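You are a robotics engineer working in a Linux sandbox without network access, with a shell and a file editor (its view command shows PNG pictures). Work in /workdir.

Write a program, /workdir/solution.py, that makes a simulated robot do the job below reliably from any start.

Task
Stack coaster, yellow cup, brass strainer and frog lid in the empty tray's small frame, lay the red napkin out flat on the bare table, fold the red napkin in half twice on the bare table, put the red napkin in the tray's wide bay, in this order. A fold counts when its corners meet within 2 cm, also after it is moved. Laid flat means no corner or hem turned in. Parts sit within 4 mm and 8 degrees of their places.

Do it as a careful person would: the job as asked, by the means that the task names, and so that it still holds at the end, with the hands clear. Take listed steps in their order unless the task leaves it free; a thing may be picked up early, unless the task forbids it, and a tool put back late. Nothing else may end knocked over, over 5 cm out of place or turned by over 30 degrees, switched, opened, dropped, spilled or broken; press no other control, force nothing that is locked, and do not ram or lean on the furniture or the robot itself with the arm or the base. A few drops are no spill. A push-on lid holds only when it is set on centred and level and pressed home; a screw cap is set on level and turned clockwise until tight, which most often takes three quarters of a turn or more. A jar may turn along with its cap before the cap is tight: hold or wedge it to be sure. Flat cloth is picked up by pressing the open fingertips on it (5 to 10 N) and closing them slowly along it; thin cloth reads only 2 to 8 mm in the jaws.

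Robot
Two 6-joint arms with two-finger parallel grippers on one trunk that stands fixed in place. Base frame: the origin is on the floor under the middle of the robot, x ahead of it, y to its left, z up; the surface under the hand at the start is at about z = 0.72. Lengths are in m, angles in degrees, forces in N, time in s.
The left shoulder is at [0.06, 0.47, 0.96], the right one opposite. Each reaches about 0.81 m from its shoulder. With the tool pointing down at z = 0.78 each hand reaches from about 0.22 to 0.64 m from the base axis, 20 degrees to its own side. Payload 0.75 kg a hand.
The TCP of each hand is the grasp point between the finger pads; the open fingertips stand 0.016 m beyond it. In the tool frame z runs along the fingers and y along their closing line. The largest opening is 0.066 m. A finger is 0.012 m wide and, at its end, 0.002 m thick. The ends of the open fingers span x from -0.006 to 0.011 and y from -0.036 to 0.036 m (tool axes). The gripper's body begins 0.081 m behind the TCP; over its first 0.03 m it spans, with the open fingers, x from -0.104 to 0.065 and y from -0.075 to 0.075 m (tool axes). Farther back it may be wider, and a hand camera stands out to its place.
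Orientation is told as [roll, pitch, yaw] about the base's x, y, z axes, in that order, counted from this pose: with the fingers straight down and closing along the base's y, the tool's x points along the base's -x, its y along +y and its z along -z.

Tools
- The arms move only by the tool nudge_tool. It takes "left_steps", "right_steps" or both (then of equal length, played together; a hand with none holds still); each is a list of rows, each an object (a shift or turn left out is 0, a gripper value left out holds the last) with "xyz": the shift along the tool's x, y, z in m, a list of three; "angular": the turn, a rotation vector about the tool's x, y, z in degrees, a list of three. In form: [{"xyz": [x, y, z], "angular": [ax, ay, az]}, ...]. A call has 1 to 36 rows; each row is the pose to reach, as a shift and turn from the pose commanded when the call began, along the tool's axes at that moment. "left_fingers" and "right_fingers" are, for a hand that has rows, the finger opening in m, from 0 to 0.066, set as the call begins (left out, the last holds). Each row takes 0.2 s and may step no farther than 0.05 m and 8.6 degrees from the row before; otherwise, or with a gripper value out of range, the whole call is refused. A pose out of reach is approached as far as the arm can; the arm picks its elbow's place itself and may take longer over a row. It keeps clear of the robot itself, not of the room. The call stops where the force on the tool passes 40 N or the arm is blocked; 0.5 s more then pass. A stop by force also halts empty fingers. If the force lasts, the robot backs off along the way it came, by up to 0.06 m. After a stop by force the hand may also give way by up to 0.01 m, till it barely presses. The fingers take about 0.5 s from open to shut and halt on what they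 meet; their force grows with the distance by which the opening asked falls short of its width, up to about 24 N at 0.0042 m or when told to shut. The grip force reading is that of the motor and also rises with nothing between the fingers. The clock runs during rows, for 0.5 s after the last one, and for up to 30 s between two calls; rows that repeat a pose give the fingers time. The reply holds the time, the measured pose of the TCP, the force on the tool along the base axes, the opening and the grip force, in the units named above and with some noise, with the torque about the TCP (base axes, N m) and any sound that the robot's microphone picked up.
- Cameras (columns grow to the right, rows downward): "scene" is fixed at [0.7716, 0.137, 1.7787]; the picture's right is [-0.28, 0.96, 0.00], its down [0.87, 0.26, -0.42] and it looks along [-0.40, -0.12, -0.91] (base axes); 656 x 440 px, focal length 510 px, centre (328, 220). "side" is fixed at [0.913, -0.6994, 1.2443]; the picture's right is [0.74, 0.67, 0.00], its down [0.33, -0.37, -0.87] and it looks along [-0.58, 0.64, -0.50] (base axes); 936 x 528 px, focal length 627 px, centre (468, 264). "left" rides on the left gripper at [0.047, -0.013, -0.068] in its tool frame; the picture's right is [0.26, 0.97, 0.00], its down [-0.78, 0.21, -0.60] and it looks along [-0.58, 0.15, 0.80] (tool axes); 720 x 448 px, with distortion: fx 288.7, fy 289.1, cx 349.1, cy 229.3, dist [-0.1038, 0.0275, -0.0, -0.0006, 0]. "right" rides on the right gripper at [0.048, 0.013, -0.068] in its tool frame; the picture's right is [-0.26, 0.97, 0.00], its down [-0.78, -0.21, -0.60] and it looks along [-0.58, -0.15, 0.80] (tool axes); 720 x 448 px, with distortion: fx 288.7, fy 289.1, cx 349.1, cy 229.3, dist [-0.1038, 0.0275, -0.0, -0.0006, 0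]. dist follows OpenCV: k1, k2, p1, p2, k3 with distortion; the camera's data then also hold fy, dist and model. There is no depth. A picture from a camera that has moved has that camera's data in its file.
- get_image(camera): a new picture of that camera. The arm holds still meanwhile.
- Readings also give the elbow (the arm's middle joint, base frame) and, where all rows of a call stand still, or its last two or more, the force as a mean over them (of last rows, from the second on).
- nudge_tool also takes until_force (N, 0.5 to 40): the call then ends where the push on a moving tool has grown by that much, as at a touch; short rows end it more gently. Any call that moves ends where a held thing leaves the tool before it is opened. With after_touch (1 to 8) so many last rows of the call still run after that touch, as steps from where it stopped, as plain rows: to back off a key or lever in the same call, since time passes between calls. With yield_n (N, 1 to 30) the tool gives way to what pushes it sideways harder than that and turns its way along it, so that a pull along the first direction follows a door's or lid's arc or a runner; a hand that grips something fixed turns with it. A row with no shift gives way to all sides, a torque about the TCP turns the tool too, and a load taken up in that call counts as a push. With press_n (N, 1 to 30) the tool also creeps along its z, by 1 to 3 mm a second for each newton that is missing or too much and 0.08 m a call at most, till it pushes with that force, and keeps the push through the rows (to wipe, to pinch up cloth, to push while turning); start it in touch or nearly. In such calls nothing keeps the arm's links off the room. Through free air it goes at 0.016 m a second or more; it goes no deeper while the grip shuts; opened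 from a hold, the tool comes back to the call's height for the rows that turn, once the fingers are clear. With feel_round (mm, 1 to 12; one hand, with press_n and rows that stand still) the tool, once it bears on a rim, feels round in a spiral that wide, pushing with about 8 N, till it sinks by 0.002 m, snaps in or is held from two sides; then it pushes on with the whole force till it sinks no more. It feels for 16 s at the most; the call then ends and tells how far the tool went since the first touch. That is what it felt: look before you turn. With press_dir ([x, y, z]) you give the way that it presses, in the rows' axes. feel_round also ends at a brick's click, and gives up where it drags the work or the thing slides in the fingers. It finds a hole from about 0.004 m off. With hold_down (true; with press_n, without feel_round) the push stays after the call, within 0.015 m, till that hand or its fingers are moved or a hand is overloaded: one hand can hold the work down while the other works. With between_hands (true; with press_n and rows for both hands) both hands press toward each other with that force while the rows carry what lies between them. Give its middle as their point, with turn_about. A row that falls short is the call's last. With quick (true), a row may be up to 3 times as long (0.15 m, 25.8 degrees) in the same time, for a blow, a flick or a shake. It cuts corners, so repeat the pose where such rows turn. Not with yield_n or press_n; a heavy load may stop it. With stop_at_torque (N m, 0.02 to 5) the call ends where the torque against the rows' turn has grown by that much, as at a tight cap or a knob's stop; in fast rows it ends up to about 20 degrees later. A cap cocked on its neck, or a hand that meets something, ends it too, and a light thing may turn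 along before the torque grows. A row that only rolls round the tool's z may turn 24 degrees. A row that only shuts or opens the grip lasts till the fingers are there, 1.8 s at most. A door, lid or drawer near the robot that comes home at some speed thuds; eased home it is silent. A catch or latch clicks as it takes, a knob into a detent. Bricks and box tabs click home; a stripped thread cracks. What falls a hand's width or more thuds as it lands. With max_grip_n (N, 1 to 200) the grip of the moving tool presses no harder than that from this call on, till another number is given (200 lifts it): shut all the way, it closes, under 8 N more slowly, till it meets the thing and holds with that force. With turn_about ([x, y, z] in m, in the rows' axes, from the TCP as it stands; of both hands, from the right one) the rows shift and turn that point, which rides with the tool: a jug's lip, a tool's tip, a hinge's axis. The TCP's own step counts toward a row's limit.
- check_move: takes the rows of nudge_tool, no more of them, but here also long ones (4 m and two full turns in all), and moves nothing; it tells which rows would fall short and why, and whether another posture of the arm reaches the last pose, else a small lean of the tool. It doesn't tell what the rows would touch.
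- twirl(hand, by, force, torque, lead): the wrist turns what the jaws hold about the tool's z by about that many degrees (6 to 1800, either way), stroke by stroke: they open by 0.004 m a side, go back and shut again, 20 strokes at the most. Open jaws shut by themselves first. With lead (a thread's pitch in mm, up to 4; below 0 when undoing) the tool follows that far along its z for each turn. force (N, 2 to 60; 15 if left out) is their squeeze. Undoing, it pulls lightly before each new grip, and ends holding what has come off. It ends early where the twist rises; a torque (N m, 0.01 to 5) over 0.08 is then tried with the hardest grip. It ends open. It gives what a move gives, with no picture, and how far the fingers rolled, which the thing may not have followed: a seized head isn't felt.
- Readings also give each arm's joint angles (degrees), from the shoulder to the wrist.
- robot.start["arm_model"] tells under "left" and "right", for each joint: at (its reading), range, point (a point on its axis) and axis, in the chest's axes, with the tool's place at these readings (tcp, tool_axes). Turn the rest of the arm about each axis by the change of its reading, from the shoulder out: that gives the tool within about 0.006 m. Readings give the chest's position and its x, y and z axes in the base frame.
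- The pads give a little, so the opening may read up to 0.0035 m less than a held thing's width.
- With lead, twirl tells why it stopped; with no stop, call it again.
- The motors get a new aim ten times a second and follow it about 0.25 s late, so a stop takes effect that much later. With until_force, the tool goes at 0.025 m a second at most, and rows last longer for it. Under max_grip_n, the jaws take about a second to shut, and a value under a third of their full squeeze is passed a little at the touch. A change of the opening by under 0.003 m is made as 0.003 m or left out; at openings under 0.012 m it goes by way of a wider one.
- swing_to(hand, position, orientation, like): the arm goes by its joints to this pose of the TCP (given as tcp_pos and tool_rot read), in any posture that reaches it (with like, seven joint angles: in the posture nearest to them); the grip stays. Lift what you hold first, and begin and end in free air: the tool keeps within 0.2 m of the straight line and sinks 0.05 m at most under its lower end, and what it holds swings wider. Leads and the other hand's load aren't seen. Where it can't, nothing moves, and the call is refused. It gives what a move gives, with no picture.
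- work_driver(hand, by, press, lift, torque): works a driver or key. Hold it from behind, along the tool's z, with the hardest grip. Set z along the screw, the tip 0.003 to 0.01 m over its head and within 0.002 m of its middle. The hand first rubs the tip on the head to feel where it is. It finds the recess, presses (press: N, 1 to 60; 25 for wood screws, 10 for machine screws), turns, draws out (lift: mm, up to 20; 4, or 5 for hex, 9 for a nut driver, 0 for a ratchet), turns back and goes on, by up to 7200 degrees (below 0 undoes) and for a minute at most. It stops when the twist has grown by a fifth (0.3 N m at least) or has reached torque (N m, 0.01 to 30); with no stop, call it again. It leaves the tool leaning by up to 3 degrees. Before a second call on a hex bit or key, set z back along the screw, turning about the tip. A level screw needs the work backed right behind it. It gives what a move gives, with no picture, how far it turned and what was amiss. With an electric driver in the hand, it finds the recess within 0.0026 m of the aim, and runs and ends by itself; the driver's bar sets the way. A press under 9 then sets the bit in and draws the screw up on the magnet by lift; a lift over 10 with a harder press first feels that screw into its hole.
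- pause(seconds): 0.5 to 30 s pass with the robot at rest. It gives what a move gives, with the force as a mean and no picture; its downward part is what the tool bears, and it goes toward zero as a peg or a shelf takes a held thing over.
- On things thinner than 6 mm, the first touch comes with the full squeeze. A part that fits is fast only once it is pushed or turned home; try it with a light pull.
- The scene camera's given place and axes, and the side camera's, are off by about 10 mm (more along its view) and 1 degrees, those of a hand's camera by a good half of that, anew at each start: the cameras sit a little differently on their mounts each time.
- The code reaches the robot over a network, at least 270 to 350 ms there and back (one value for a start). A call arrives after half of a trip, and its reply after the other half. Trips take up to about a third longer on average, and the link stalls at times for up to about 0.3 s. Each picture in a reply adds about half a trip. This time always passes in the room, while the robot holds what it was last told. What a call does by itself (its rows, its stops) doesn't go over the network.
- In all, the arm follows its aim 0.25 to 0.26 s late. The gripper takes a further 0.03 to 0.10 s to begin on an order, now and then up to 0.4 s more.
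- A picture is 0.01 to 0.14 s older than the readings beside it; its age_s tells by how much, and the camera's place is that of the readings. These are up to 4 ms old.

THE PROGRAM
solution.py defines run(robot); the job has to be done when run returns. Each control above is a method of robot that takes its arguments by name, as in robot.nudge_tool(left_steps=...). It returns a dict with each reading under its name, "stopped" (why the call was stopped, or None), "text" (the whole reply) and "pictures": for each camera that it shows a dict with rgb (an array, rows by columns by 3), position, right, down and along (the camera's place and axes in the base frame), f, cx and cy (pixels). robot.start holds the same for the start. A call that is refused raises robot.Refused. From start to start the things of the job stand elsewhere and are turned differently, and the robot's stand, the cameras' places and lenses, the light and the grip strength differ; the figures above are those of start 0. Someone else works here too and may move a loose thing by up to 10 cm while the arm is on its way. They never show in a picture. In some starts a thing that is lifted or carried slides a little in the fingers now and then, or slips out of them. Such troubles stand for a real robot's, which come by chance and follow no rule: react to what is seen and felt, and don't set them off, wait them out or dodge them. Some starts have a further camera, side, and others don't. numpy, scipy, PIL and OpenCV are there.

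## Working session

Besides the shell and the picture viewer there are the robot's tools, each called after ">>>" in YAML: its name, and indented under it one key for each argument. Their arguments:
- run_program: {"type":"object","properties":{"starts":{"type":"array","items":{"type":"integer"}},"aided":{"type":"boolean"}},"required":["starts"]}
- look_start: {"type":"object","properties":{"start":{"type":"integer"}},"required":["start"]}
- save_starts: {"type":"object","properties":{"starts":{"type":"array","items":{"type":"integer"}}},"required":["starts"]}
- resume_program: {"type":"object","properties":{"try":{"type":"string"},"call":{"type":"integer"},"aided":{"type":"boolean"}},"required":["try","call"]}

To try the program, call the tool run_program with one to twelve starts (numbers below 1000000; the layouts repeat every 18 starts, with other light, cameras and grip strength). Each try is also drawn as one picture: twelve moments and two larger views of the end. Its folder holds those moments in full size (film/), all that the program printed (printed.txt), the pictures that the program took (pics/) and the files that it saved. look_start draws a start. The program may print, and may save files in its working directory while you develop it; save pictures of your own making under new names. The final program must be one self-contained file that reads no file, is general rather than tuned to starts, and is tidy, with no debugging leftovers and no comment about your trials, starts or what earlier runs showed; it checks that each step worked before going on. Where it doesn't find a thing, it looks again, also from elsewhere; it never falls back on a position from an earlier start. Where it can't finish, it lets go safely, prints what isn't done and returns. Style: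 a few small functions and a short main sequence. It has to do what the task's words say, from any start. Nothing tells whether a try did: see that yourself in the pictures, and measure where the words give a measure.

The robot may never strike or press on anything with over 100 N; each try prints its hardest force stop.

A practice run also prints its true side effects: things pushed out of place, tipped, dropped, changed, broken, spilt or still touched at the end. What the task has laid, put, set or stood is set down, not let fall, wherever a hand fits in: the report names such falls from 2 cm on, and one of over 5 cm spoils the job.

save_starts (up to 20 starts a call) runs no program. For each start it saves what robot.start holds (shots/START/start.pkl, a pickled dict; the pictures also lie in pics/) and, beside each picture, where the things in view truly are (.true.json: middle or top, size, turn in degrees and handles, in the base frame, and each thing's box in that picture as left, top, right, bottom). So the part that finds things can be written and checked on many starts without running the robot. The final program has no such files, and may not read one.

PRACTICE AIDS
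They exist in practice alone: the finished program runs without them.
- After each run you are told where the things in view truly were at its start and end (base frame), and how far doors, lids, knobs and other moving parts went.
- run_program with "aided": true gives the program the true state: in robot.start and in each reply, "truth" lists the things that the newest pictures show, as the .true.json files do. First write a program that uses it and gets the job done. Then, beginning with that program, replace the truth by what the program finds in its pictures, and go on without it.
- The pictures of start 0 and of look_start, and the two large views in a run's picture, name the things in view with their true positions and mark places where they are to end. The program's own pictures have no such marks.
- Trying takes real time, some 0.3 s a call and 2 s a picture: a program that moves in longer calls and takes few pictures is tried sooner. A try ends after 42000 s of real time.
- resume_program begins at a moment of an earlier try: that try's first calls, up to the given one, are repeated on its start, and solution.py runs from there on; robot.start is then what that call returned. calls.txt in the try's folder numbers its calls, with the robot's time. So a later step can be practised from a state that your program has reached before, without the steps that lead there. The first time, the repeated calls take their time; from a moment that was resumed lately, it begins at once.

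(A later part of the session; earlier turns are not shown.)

View /workdir/tmp/c.png

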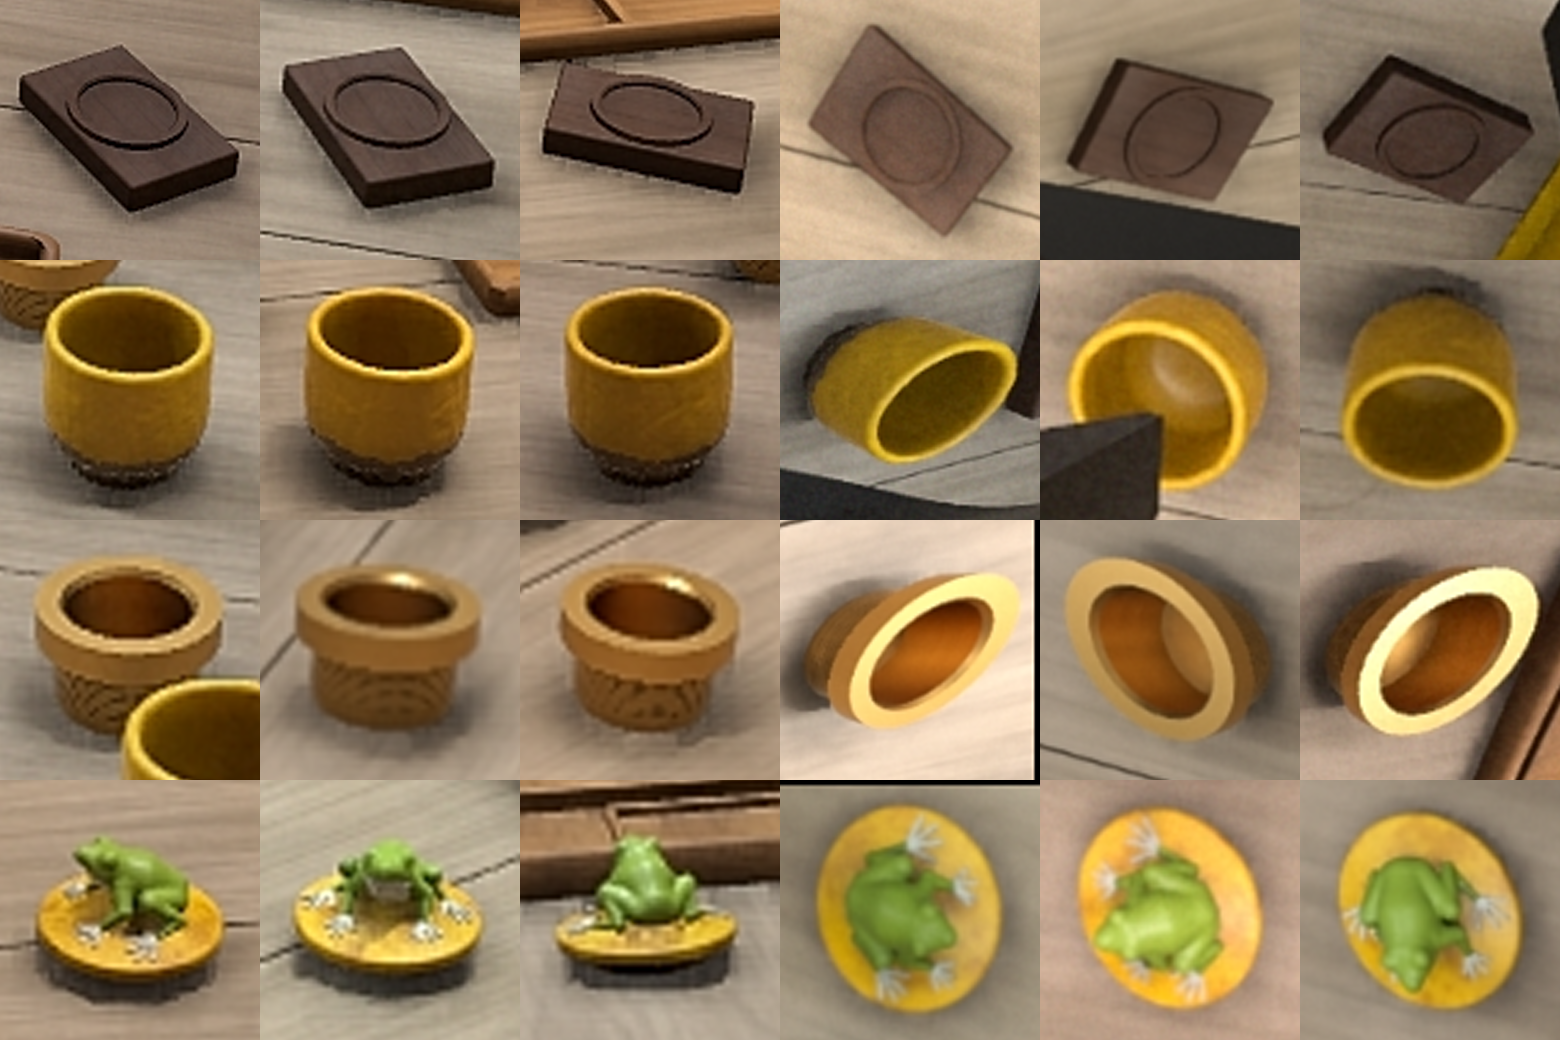

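View /workdir/tmp/c2.png

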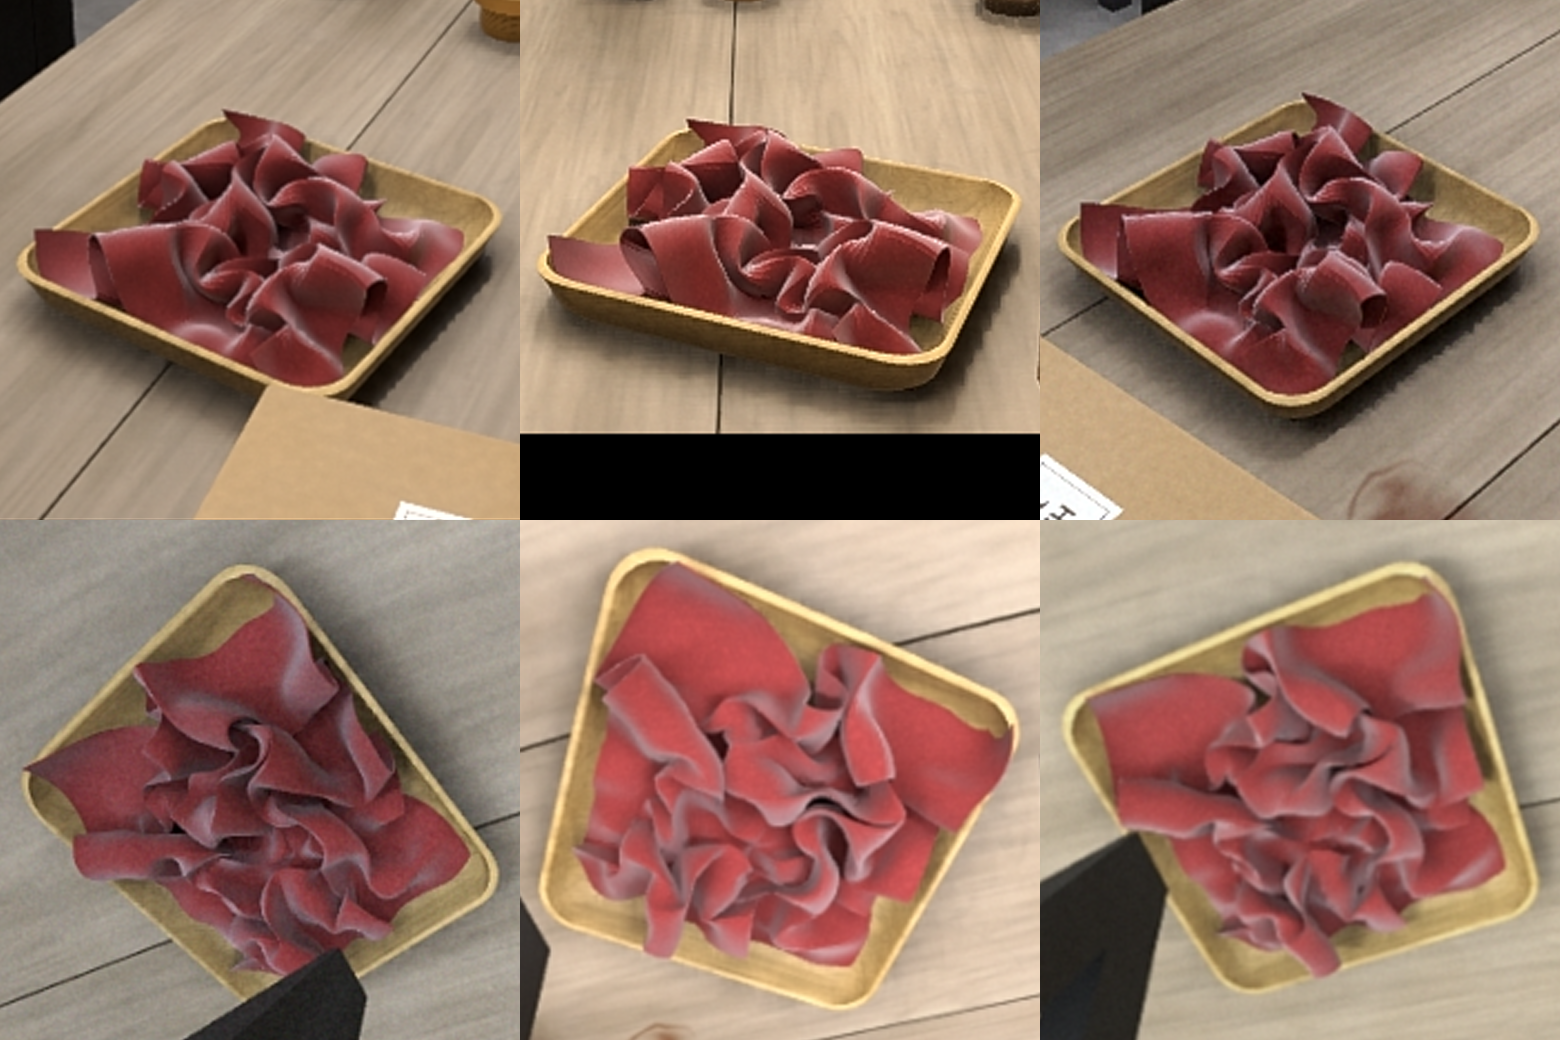

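```bash
cd /workdir; cat > solution.py <<'E'
import numpy as np, pickle, os, time
from scipy.spatial.transform import Rotation as Rot
DOWN=np.diag([-1.,1,-1])
def rot(rpy): return Rot.from_euler('xyz',rpy,degrees=True).as_matrix()@DOWN
LOG=[]
def run(robot):
    print(os.getcwd(), os.listdir('.'), [m for m in dir(robot) if not m.startswith('_')])
    st={'r':robot.start}
    T={t['name']:t for t in robot.start['truth']}
    def pose(h): return np.array(st['r'][h+'_tcp_pos']),rot(st['r'][h+'_tool_rot'])
    def go(h,p,rpy,**kw):
        p0,R0=pose(h); R=rot(rpy)
        d=R0.T@(np.array(p)-p0); w=Rot.from_matrix(R0.T@R).as_rotvec(degrees=True)
        n=int(max(np.linalg.norm(d)/0.025,np.linalg.norm(w)/6,1))+1
        rows=[{'xyz':list(d*k/n),'angular':list(w*k/n)} for k in range(1,n+1)]
        t=time.time()
        r=robot.nudge_tool(**{h+'_steps':rows},**kw); st['r']=r
        print('go',h,p,rpy,n,'->',r['t'],r[h+'_tcp_pos'],r[h+'_tool_rot'],r[h+'_force'],r['stopped'],list(r['pictures']),round(time.time()-t,2))
        return r
    def pic(c):
        t=time.time()
        r=robot.get_image(camera=c); LOG.append((c,st['r'],r)); print('pic',list(r),round(time.time()-t,2))
    r=go('left',[0.40,0.23,0.90],[0,0,0]); print(r['text'])
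    go('left',[0.40,0.23,0.90],[0,0,0])
    pic('left'); print(LOG[-1][2]['text'])
    go('left',[0.40,0.23,0.82],[0,0,0]); pic('left')
    go('left',[0.40,0.23,0.78],[0,0,0],left_fingers=0.0); pic('left')
    go('left',[0.42,0.36,0.86],[0,0,0],left_fingers=0.03); pic('left')
    go('left',[0.428,0.124,0.81],[0,0,0],left_fingers=0.066); pic('left')
    go('left',[0.366,0.035,0.81],[0,0,0]); pic('left')
    go('left',[0.56,0.156,0.83],[0,0,0]); pic('left')
    go('left',[0.35,0.3,0.95],[0,0,0]); pic('left')
    go('right',[0.42,-0.296,0.86],[0,0,0]); pic('right')
    pic('scene')
    pickle.dump(LOG,open('log.pkl','wb'))
E
```

```text
(no output)
```

>>> run_program:
  starts: [0]
  aided: true

```text
start 0: the program ran to its end; ended at 28 s after 20 calls; force stops 0; side effects: none; picture: runs/002_start0/film.png
truly, at the start (base frame, m): wooden coaster middle [0.597, 0.286, 0.728], turned 164.0 degrees; yellow guest cup middle [0.587, 0.156, 0.745], turned 103.0 degrees; brass strainer middle [0.428, 0.124, 0.736], turned 94.0 degrees; frog lid middle [0.366, 0.035, 0.737], turned -45.0 degrees; red napkin middle [0.399, -0.296, 0.738], its own corners [[0.318, -0.228, 0.749], [0.323, -0.365, 0.748], [0.481, -0.365, 0.725], [0.466, -0.215, 0.73]], 31% lying open; bare table top [0.493, 0.04, 0.72], turned -90.0 degrees; tray's wide bay top [0.385, 0.364, 0.726], turned -90.0 degrees; guest tray middle [0.385, 0.32, 0.728], turned -90.0 degrees; bamboo dish middle [0.401, -0.297, 0.731], turned -86.0 degrees; spare wooden slat middle [0.692, 0.385, 0.886], turned -90.0 degrees; white-rimmed tasting cup middle [0.795, 0.153, 0.754], turned -160.0 degrees
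truly, at the end (base frame, m): wooden coaster middle [0.597, 0.286, 0.728], turned 164.0 degrees; yellow guest cup middle [0.587, 0.156, 0.745], turned 103.0 degrees; brass strainer middle [0.428, 0.124, 0.736], turned 94.0 degrees; frog lid middle [0.366, 0.035, 0.737], turned -45.0 degrees; red napkin middle [0.399, -0.296, 0.738], its own corners [[0.318, -0.228, 0.749], [0.323, -0.365, 0.748], [0.481, -0.365, 0.725], [0.466, -0.215, 0.73]], 31% lying open; bare table top [0.493, 0.04, 0.72], turned -90.0 degrees; tray's wide bay top [0.385, 0.364, 0.726], turned -90.0 degrees; bamboo dish middle [0.401, -0.297, 0.731], turned -86.0 degrees; guest tray middle [0.385, 0.32, 0.728], turned -90.0 degrees; box lid middle [0.62, -0.53, 0.806], turned -85.0 degrees; gift box middle [0.62, -0.53, 0.768], turned -85.0 degrees; spare wooden slat middle [0.692, 0.385, 0.886], turned -90.0 degrees; white tea cup middle [0.702, 0.458, 0.872], turned 145.0 degrees; purple-banded tea cup middle [0.665, 0.535, 0.876], turned 171.0 degrees; tea serving jug middle [0.813, -0.269, 0.764], turned -130.0 degrees; black tasting cup middle [0.824, -0.13, 0.756], turned 125.0 degrees
 [0, 0, 0] 5 -> 1.9 [0.4016, 0.2289, 0.8935] [0.3, 0.5, -0.1] [9.1, -5.7, -1.5] None [] 1.47
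t: 1.9
left_tcp_pos: [0.4016, 0.2289, 0.8935]
left_tool_rot: [0.3, 0.5, -0.1]
left_force: [9.1, -5.7, -1.5]
left_torque: [0.12, 0.18, 0.05]
left_grip_width: 0.0659
left_grip_force: 0.1
left_joint angles: [35.2, 18.4, 0.0, 97.8, 0.1, 64.5, 35.0]
left_elbow: [0.184, 0.3831, 1.226]
right_tcp_pos: [0.3221, -0.144, 1.0491]
right_tool_rot: [-0.7, 0.5, 0.2]
right_force: [1.9, 1.9, 1.9]
right_torque: [-0.04, 0.15, 0.02]
right_grip_width: 0.0659
right_grip_force: 0.2
right_joint angles: [51.2, 12.2, 0.0, 76.3, -0.1, 92.4, 51.0]
right_elbow: [0.1359, -0.3751, 1.241]
left joints allow a turn about the tool's z of: [210.0, -140.0]
chest position: [0.0001, 0.0001, 0.9598]
chest axes: [[1.0, 0.0, 0.0], [0.0, 1.0, 0.0], [0.0, 0.0, 1.0]]
go left [0.4, 0.23, 0.9] [0, 0, 0] 2 -> 3.1 [0.3999, 0.2298, 0.9014] [-0.2, -0.1, -0.1] [8.3, -5.9, -1.7] None [] 0.97
pic ['stopped', 'text', 'taken', 'truth', 'pictures'] 1.13
taken
go left [0.4, 0.23, 0.82] [0, 0, 0] 4 -> 5.3 [0.4015, 0.228, 0.8314] [-0.6, -0.7, 0.1] [1.0, -1.5, 2.1] None [] 1.35
pic ['stopped', 'text', 'taken', 'truth', 'pictures'] 1.3
go left [0.4, 0.23, 0.78] [0, 0, 0] 3 -> 7.2 [0.3988, 0.2294, 0.7801] [-0.3, -0.1, 0.0] [1.4, -0.9, 3.3] None [] 1.43
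pic ['stopped', 'text', 'taken', 'truth', 'pictures'] 0.98
go left [0.42, 0.36, 0.86] [0, 0, 0] 7 -> 10.0 [0.4185, 0.3618, 0.8507] [0.1, 0.8, 0.2] [8.1, -2.3, -3.9] None [] 1.54
pic ['stopped', 'text', 'taken', 'truth', 'pictures'] 0.89
go left [0.428, 0.124, 0.81] [0, 0, 0] 10 -> 13.4 [0.4261, 0.1268, 0.812] [0.4, -0.3, -0.2] [-6.8, 6.5, 1.2] None [] 2.36
pic ['stopped', 'text', 'taken', 'truth', 'pictures'] 1.19
go left [0.366, 0.035, 0.81] [0, 0, 0] 5 -> 15.8 [0.3683, 0.0349, 0.8123] [0.4, -0.5, -0.3] [-6.7, 9.6, 1.1] None [] 1.51
pic ['stopped', 'text', 'taken', 'truth', 'pictures'] 1.2
go left [0.56, 0.156, 0.83] [0, 0, 0] 10 -> 19.1 [0.561, 0.1563, 0.8273] [-0.1, 0.6, 1.0] [-15.0, 9.8, 0.0] None [] 2.25
pic ['stopped', 'text', 'taken', 'truth', 'pictures'] 0.98
go left [0.35, 0.3, 0.95] [0, 0, 0] 12 -> 22.9 [0.3514, 0.3001, 0.9454] [-0.3, 0.1, -0.6] [6.7, -5.1, -0.6] None [] 2.46
pic ['stopped', 'text', 'taken', 'truth', 'pictures'] 1.11
go right [0.42, -0.296, 0.86] [0, 0, 0] 11 -> 26.5 [0.4222, -0.2927, 0.8656] [0.5, -0.3, 0.2] [1.6, 0.3, 3.8] None [] 2.4
pic ['stopped', 'text', 'taken', 'truth', 'pictures'] 1.01
pic ['stopped', 'text', 'taken', 'truth', 'pictures'] 0.96
```

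```bash
cd /workdir; ls -R runs/002_start0 | head -70; head -c 1200 runs/002_start0/printed.txt; cat runs/002_start0/calls.txt | head -5
```

```text
runs/002_start0:
calls.txt
film
film.png
log.pkl
pics
printed.txt
solution.py

runs/002_start0/film:
00_0s.png
01_5s.png
02_5s.png
03_10s.png
04_10s.png
05_16s.png
06_16s.png
07_23s.png
08_23s.png
09_27s.png
10_27s.png
11_28s.png

runs/002_start0/pics:
000_left.json
000_left.png
000_right.json
000_right.png
000_scene.json
000_scene.png
000_side.json
000_side.png
003_left.json
003_left.png
006_left.json
006_left.png
008_left.json
008_left.png
010_left.json
010_left.png
013_left.json
013_left.png
016_left.json
016_left.png
018_left.json
018_left.png
021_left.json
021_left.png
023_right.json
023_right.png
024_scene.json
024_scene.png
/workdir/runs/002_start0 ['.link', 'solution.py', 'printed.txt', 'pics'] ['Refused', 'start']
go left [0.4, 0.23, 0.9] [0, 0, 0] 5 -> 1.9 [0.4016, 0.2289, 0.8935] [0.3, 0.5, -0.1] [9.1, -5.7, -1.5] None [] 1.47
t: 1.9
left_tcp_pos: [0.4016, 0.2289, 0.8935]
left_tool_rot: [0.3, 0.5, -0.1]
left_force: [9.1, -5.7, -1.5]
left_torque: [0.12, 0.18, 0.05]
left_grip_width: 0.0659
left_grip_force: 0.1
left_joint angles: [35.2, 18.4, 0.0, 97.8, 0.1, 64.5, 35.0]
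left_elbow: [0.184, 0.3831, 1.226]
right_tcp_pos: [0.3221, -0.144, 1.0491]
right_tool_rot: [-0.7, 0.5, 0.2]
right_force: [1.9, 1.9, 1.9]
right_torque: [-0.04, 0.15, 0.02]
right_grip_width: 0.0659
right_grip_force: 0.2
right_joint angles: [51.2, 12.2, 0.0, 76.3, -0.1, 92.4, 51.0]
right_elbow: [0.1359, -0.3751, 1.241]
left joints allow a turn about the tool's z of: [210.0, -140.0]
chest position: [0.0001, 0.0001, 0.9598]
chest axes: [[1.0, 0.0, 0.0], [0.0, 1.0, 0.0], [0.0, 0.0, 1.0]]
go left [0.4, 0.23, 0.9] [0, 0, 0] 2 -> 3.1 [0.3999, 0.2298, 0.9014] [-0.2, -0.1, -0.1] [8.3, -5.9, -1.7] None [] 0.97
pic ['stopped', 'text', 'taken', 'truth', 'pictures'] 1.13
taken
go left [0.4, 0.23, 0.82] [0, 0, 0] 4 -> 5.3 [0.4015, 0.228, 0.8314] [-0.1 1.9 s nudge_tool
2 3.1 s nudge_tool
3 3.4 s get_image
4 5.3 s nudge_tool
5 5.6 s get_image
```

View /workdir/runs/002_start0/film.png

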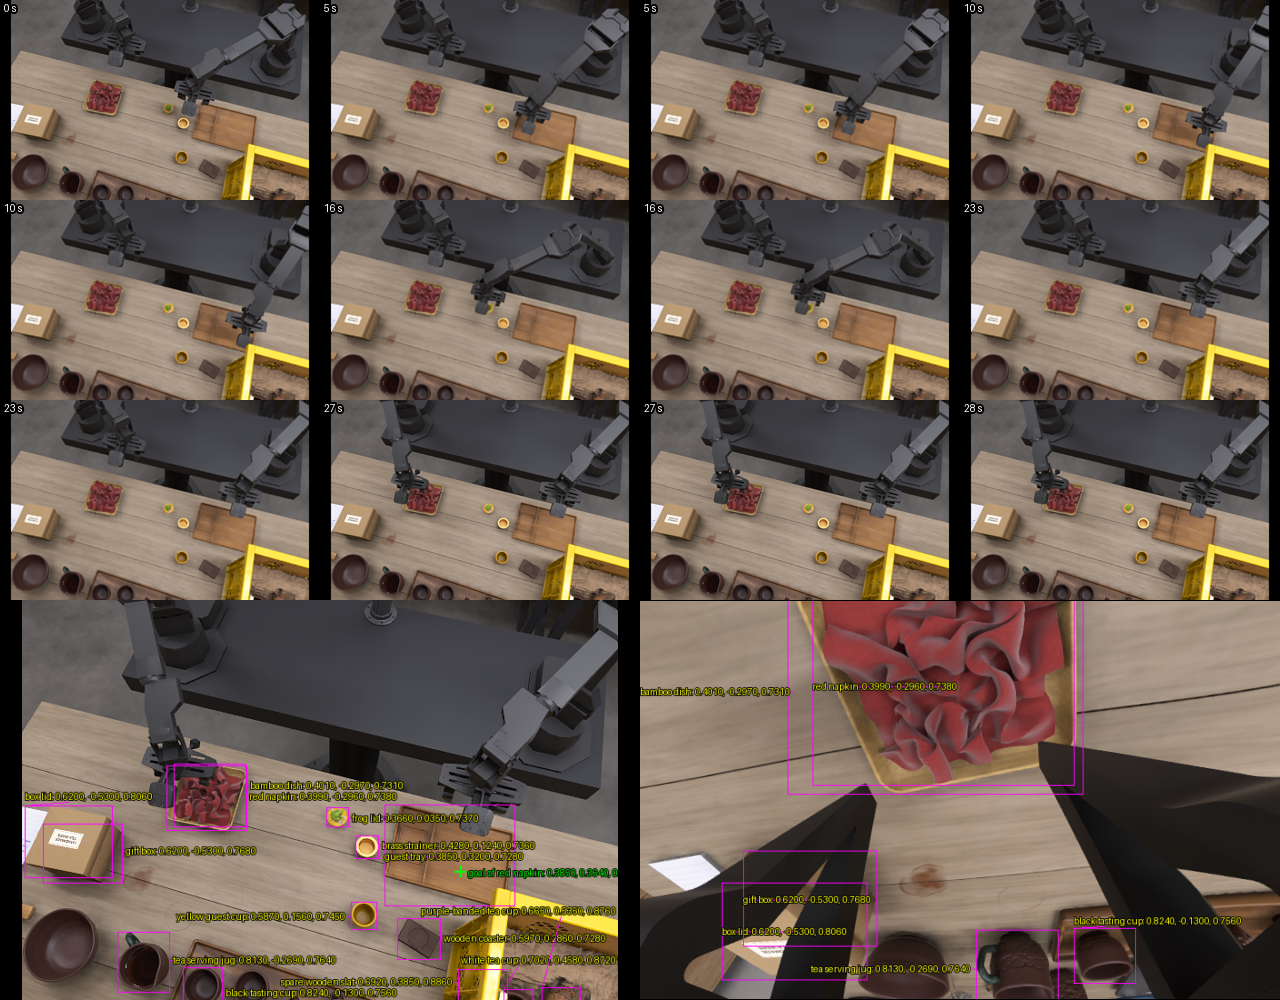

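```bash
cd /workdir; cat > tmp/mont.py <<'E'
import sys,cv2,numpy as np,glob,os
def mont(files,out,cols=2,w=720):
    ims=[]
    for f in files:
        im=cv2.imread(f) if isinstance(f,str) else f
        h=int(w*448/720); s=min(w/im.shape[1],h/im.shape[0])
        im=cv2.resize(im,None,fx=s,fy=s,interpolation=cv2.INTER_AREA if s<1 else cv2.INTER_CUBIC)
        c=np.zeros((h,w,3),np.uint8); c[:min(h,im.shape[0]),:min(w,im.shape[1])]=im[:h,:w]
        if isinstance(f,str): cv2.putText(c,os.path.basename(f)[:-4],(5,18),0,0.55,(0,255,0),2)
        ims.append(c)
    while len(ims)%cols: ims.append(ims[0]*0)
    cv2.imwrite(out,np.vstack([np.hstack(ims[i:i+cols]) for i in range(0,len(ims),cols)]))
if __name__=='__main__':
    mont(sys.argv[3:],'/workdir/tmp/v.png',int(sys.argv[1]),int(sys.argv[2]))
E
python3 tmp/mont.py 2 720 runs/002_start0/pics/0{03,06,08,10,13,16}_left.png
```

```text
(no output)
```

View /workdir/tmp/v.png

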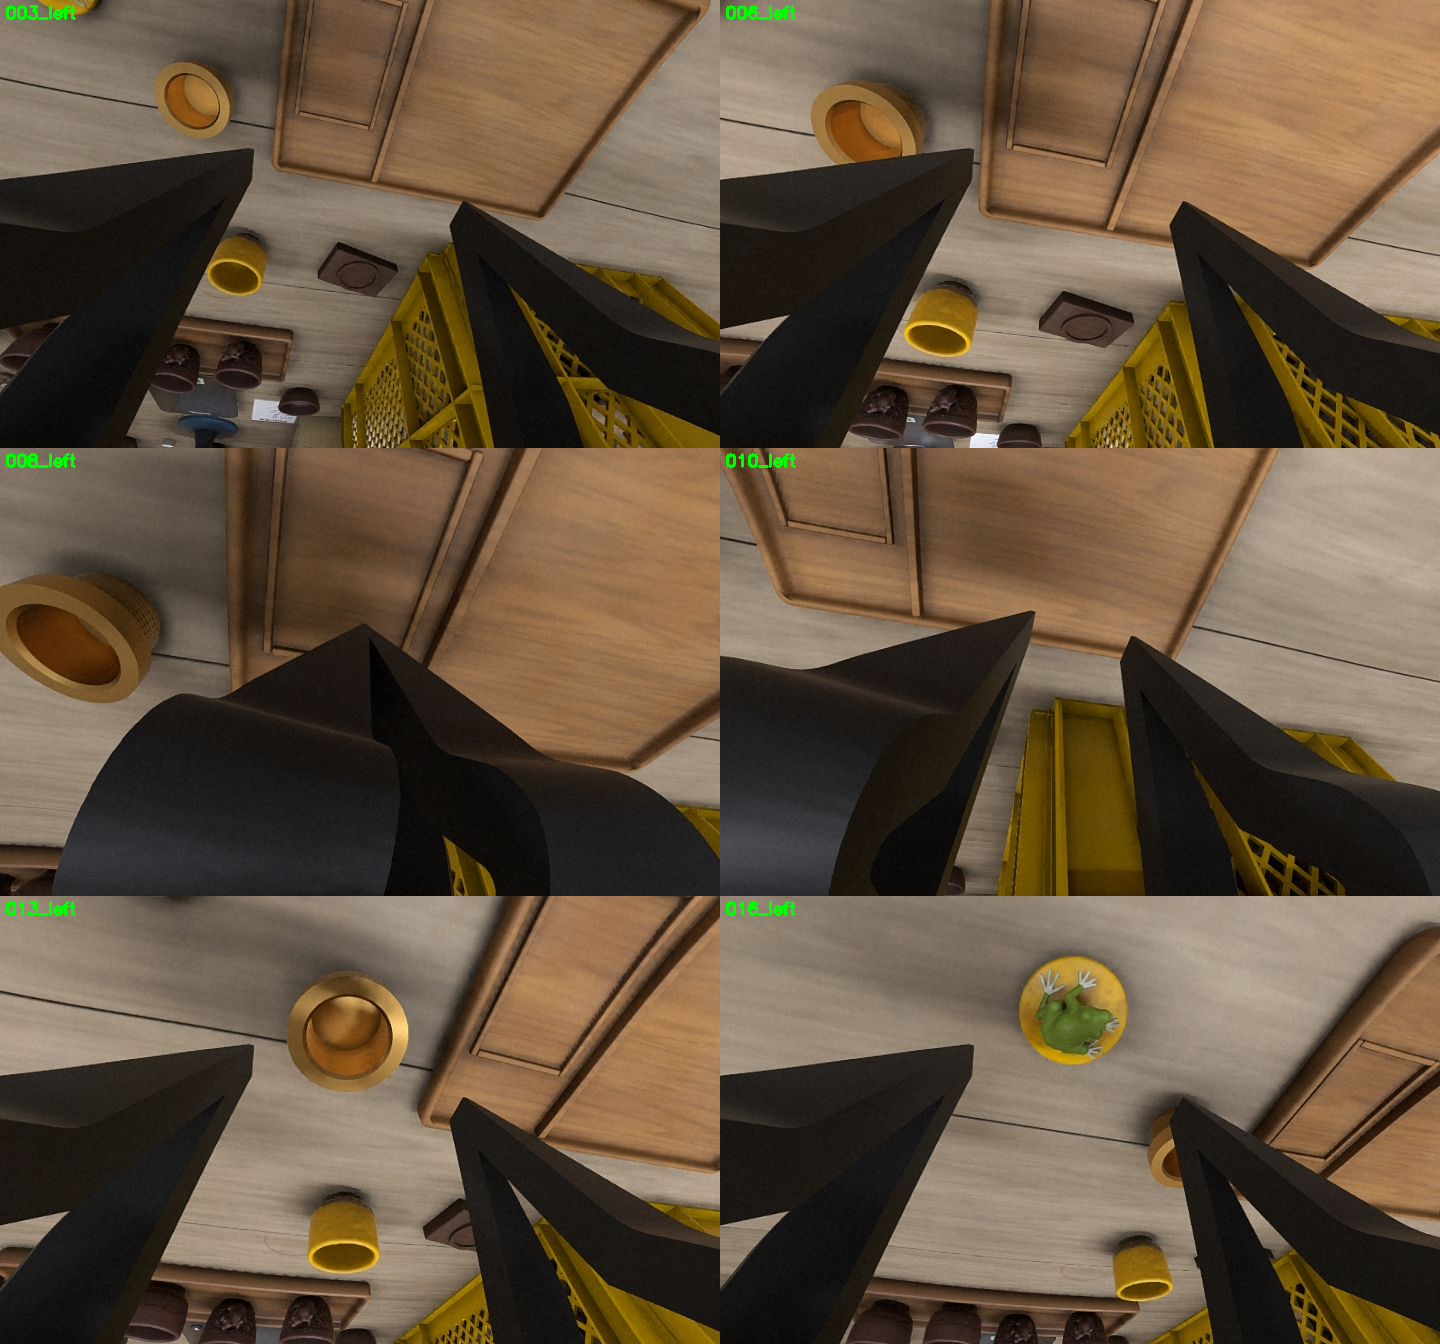

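```bash
cd /workdir; cat > tmp/zoom.py <<'E'
import sys,cv2,numpy as np
def zoom(im,x0,y0,x1,y1,s,grid=20,gamma=1):
    c=cv2.resize(im[y0:y1,x0:x1],None,fx=s,fy=s,interpolation=cv2.INTER_CUBIC)
    if gamma!=1: c=(255*(c/255.)**gamma).astype(np.uint8)
    if grid:
      for x in range((x0//grid+1)*grid,x1,grid):
        X=int((x-x0+.5)*s); cv2.line(c,(X,0),(X,8),(0,255,0)); cv2.putText(c,str(x),(X-12,20),0,0.35,(0,255,0))
      for y in range((y0//grid+1)*grid,y1,grid):
        Y=int((y-y0+.5)*s); cv2.line(c,(0,Y),(8,Y),(0,255,0)); cv2.putText(c,str(y),(10,Y+4),0,0.35,(0,255,0))
    return c
if __name__=='__main__':
    a=sys.argv
    cv2.imwrite('/workdir/tmp/v.png',zoom(cv2.imread(a[1]),*map(int,a[2:6]),float(a[6]),gamma=float(a[7]) if len(a)>7 else 1))
E
python3 tmp/zoom.py runs/002_start0/pics/008_left.png 200 0 560 240 4 0.7
```

```text
(no output)
```

View /workdir/tmp/v.png

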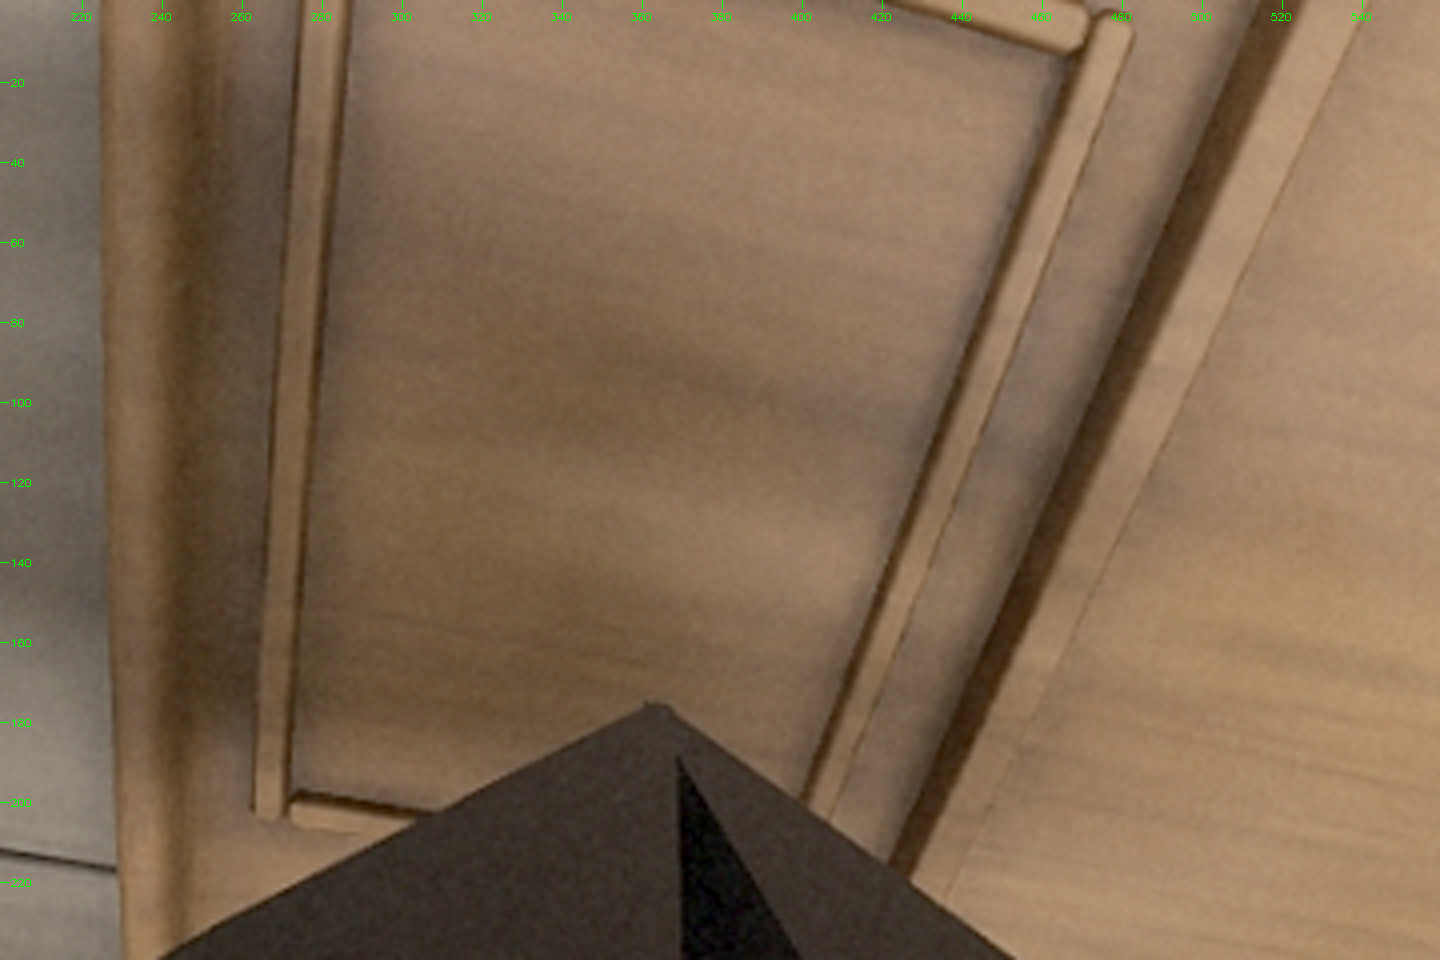

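```bash
cd /workdir; mkdir -p dev; cat > dev/kin.py <<'E'
import numpy as np
from scipy.spatial.transform import Rotation as Rot
from scipy.optimize import least_squares
DOWN=np.diag([-1.,1,-1])
def rot(rpy): return Rot.from_euler('xyz',rpy,degrees=True).as_matrix()@DOWN
def rpy(R): return Rot.from_matrix(R@DOWN).as_euler('xyz',degrees=True)
def rv(v): return Rot.from_rotvec(v).as_matrix()
J=[0,1,3,4,5,6]
class Kin:
    def __init__(s,start,h):
        m=start['arm_model'][h]
        s.at=np.array(m['at'])[J]; s.pt=np.array(m['point'])[J]+start['chest position']; s.ax=np.array(m['axis'])[J]
        s.ax/=np.linalg.norm(s.ax,axis=1)[:,None]
        s.tcp=np.array(m['tcp'])+start['chest position']; s.R=Rot.from_matrix(np.array(m['tool_axes']).T).as_matrix(); s.rng=np.array(m['range'])[J]
    def fk(s,q,full=False):
        R=np.eye(3); t=np.zeros(3); P=[];A=[]
        for i in range(6):
            P.append(R@s.pt[i]+t); A.append(R@s.ax[i])
            Ri=rv(s.ax[i]*np.radians(q[i]-s.at[i]))
            t=t+R@(s.pt[i]-Ri@s.pt[i]); R=R@Ri
        if full: return R@s.tcp+t,R@s.R,np.array(P),np.array(A)
        return R@s.tcp+t,R@s.R
    def ik(s,p,R,q0=None):
        def f(q):
            a,B=s.fk(q); return np.r_[(a-p)*1000,Rot.from_matrix(B@R.T).as_rotvec()*200]
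        q0=s.at if q0 is None else q0
        r=least_squares(f,np.clip(q0,s.rng[:,0]+.01,s.rng[:,1]-.01),bounds=(s.rng[:,0],s.rng[:,1]))
        return r.x,np.linalg.norm(r.fun)
E
python3 - <<'E'
import sys,pickle; sys.path.insert(0,'dev')
from kin import *
s=pickle.load(open('shots/0/start.pkl','rb'))
k=Kin(s,'left')
print(np.linalg.norm(np.diff(np.vstack([k.pt,k.tcp]),axis=0),axis=1))
L=pickle.load(open('runs/002_start0/log.pkl','rb'))
for c,r,p in L[:8]:
    q=np.array(r['left_joint angles'])[J]; a,B=k.fk(q)
    print(q,np.round((a-r['left_tcp_pos'])*1000,1),np.round(rpy(B)-r['left_tool_rot'],2))
    P=p['pictures']['left']; R=rot(r['left_tool_rot']); print('   cam',np.round(R.T@(P['position']-r['left_tcp_pos']),4),np.round(R.T@P['along'],3), P['age_s'])
E
cat > solution.py <<'E'
import numpy as np, pickle, os, time
from scipy.spatial.transform import Rotation as Rot
DOWN=np.diag([-1.,1,-1])
def rot(rpy): return Rot.from_euler('xyz',rpy,degrees=True).as_matrix()@DOWN
LOG=[]
def run(robot):
    st={'r':robot.start}
    T={t['name']:t for t in robot.start['truth']}
    tx,ty=T['guest tray']['centre'][:2]
    def pose(h): return np.array(st['r'][h+'_tcp_pos']),rot(st['r'][h+'_tool_rot'])
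    def go(h,p,rpy,**kw):
        p0,R0=pose(h); R=rot(rpy)
        d=R0.T@(np.array(p)-p0); w=Rot.from_matrix(R0.T@R).as_rotvec(degrees=True)
        n=int(max(np.linalg.norm(d)/0.035,np.linalg.norm(w)/7.5,1))+1
        rows=[{'xyz':list(d*k/n),'angular':list(w*k/n)} for k in range(1,n+1)]
        rows+=rows[-1:]*2
        r=robot.nudge_tool(**{h+'_steps':rows},**kw); st['r']=r
        print('go',h,np.round(p,3),rpy,n,'->',r['t'],r[h+'_tcp_pos'],r[h+'_tool_rot'],r[h+'_force'],r['stopped'],r[h+'_joint angles'])
        return r
    def pic(c):
        r=robot.get_image(camera=c); LOG.append((c,st['r'],r))
    go('right',[0.30,-0.35,1.0],[0,0,0])
    for p,a in [([tx-.06,ty-.09,.95],[0,0,0]),([tx-.03,ty-.09,.86],[0,0,0]),([tx,ty-.09,.80],[0,0,0]),([tx-.03,ty-.09,.86],[0,0,0]),([tx,ty-.09,.86],[0,0,-40]),([tx-.02,ty-.09,.86],[0,0,40]),
                ([tx,ty-.13,.88],[0,0,80]),([tx,ty-.02,.88],[0,0,-80]),([tx-.03,ty-.09,.88],[0,20,0]),([tx-.1,ty-.09,.88],[0,-20,0]),([tx-.03,ty-.09,.88],[20,0,0]),([tx-.03,ty-.09,.88],[-20,0,0]),
                ([tx-.03,ty-.25,.86],[0,0,0]),([tx+.05,ty-.25,.86],[0,0,30]),([tx+.1,ty-.2,.86],[0,0,60]),([tx+.18,ty-.2,.86],[0,-25,60]),([tx+.18,ty-.2,.86],[0,-25,0]),([tx+.1,ty-.3,.88],[0,-35,-30]),
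                ([tx-.1,ty-.3,.88],[0,0,0]),([tx-.1,ty,.92],[0,0,0]),([tx-.06,ty-.09,.95],[0,0,0])]:
        go('left',p,a); pic('left')
    go('left',[0.22,0.45,1.0],[0,0,0]); pic('scene')
    dx,dy=T['bamboo dish']['centre'][:2]
    for p,a in [([dx-.06,dy,.95],[0,0,0]),([dx-.05,dy,.86],[0,0,0]),([dx-.05,dy,.86],[0,0,40]),([dx-.05,dy,.86],[0,0,-40]),([dx,dy,.88],[0,20,0]),([dx-.12,dy,.88],[0,-20,0]),([dx-.05,dy,.88],[20,0,0]),([dx-.05,dy,.88],[-20,0,0]),
                ([.32,-.1,.95],[0,0,0]),([.32,-.05,.88],[0,0,40]),([.42,-.1,.88],[0,0,60]),([.45,-.05,.88],[0,-25,50]),([.5,-.15,.88],[0,-25,0]),([.35,.03,.88],[0,-20,50]),([.3,-.15,.86],[0,0,-30]),([dx-.06,dy,.95],[0,0,0])]:
        go('right',p,a); pic('right')
    pickle.dump((robot.start,LOG),open('log.pkl','wb'))
E
```

```text
[0.0481     0.30586839 0.20001375 0.09998245 0.10471265 0.09500953]
[35.2 17.  98.3  0.1 64.6 35. ] [ 0.2  0.1 -0.1] [ 0.07  0.02 -0.01]
   cam [ 0.0467 -0.0131 -0.0673] [-0.574  0.156  0.804] 0.02
[ 35.3  23.7 103.    0.2  52.4  35.2] [ 0.1 -0.4  0.2] [-0.05  0.01 -0.03]
   cam [ 0.0465 -0.0131 -0.0669] [-0.575  0.154  0.804] 0.021
[ 35.3  29.8 104.7   0.3  45.2  35.1] [ 0.2 -0.2  0.4] [-0.04 -0.07  0.06]
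   cam [ 0.0468 -0.0129 -0.066 ] [-0.574  0.156  0.803] 0.038
[1.680e+01 1.580e+01 1.116e+02 1.000e-01 5.350e+01 1.680e+01] [-0.2 -0.2 -0.4] [ 0.09  0.04 -0.09]
   cam [ 0.0469 -0.0131 -0.0675] [-0.573  0.157  0.804] 0.046
[43.3 39.7 78.4 -0.5 62.1 43.4] [-0.   0.5 -0.4] [0.06 0.1  0.11]
   cam [ 0.0462 -0.0134 -0.0672] [-0.576  0.155  0.803] 0.047
[54.9 45.7 66.9 -0.6 67.5 54.8] [-0.1  0.3 -0.6] [0.   0.06 0.02]
   cam [ 0.0464 -0.0129 -0.0669] [-0.574  0.155  0.804] 0.041
[31.9 62.3 31.5  0.5 86.7 32.8] [-0.1  0.  -0.4] [-0.04  0.05 -0.02]
   cam [ 0.0466 -0.0133 -0.0672] [-0.575  0.154  0.804] 0.022
[ 30.1   0.  112.5   0.4  67.5  29.3] [-0.6 -0.  -0.1] [-0.02  0.04  0.  ]
   cam [ 0.0472 -0.0127 -0.0672] [-0.574  0.155  0.804] 0.027
```

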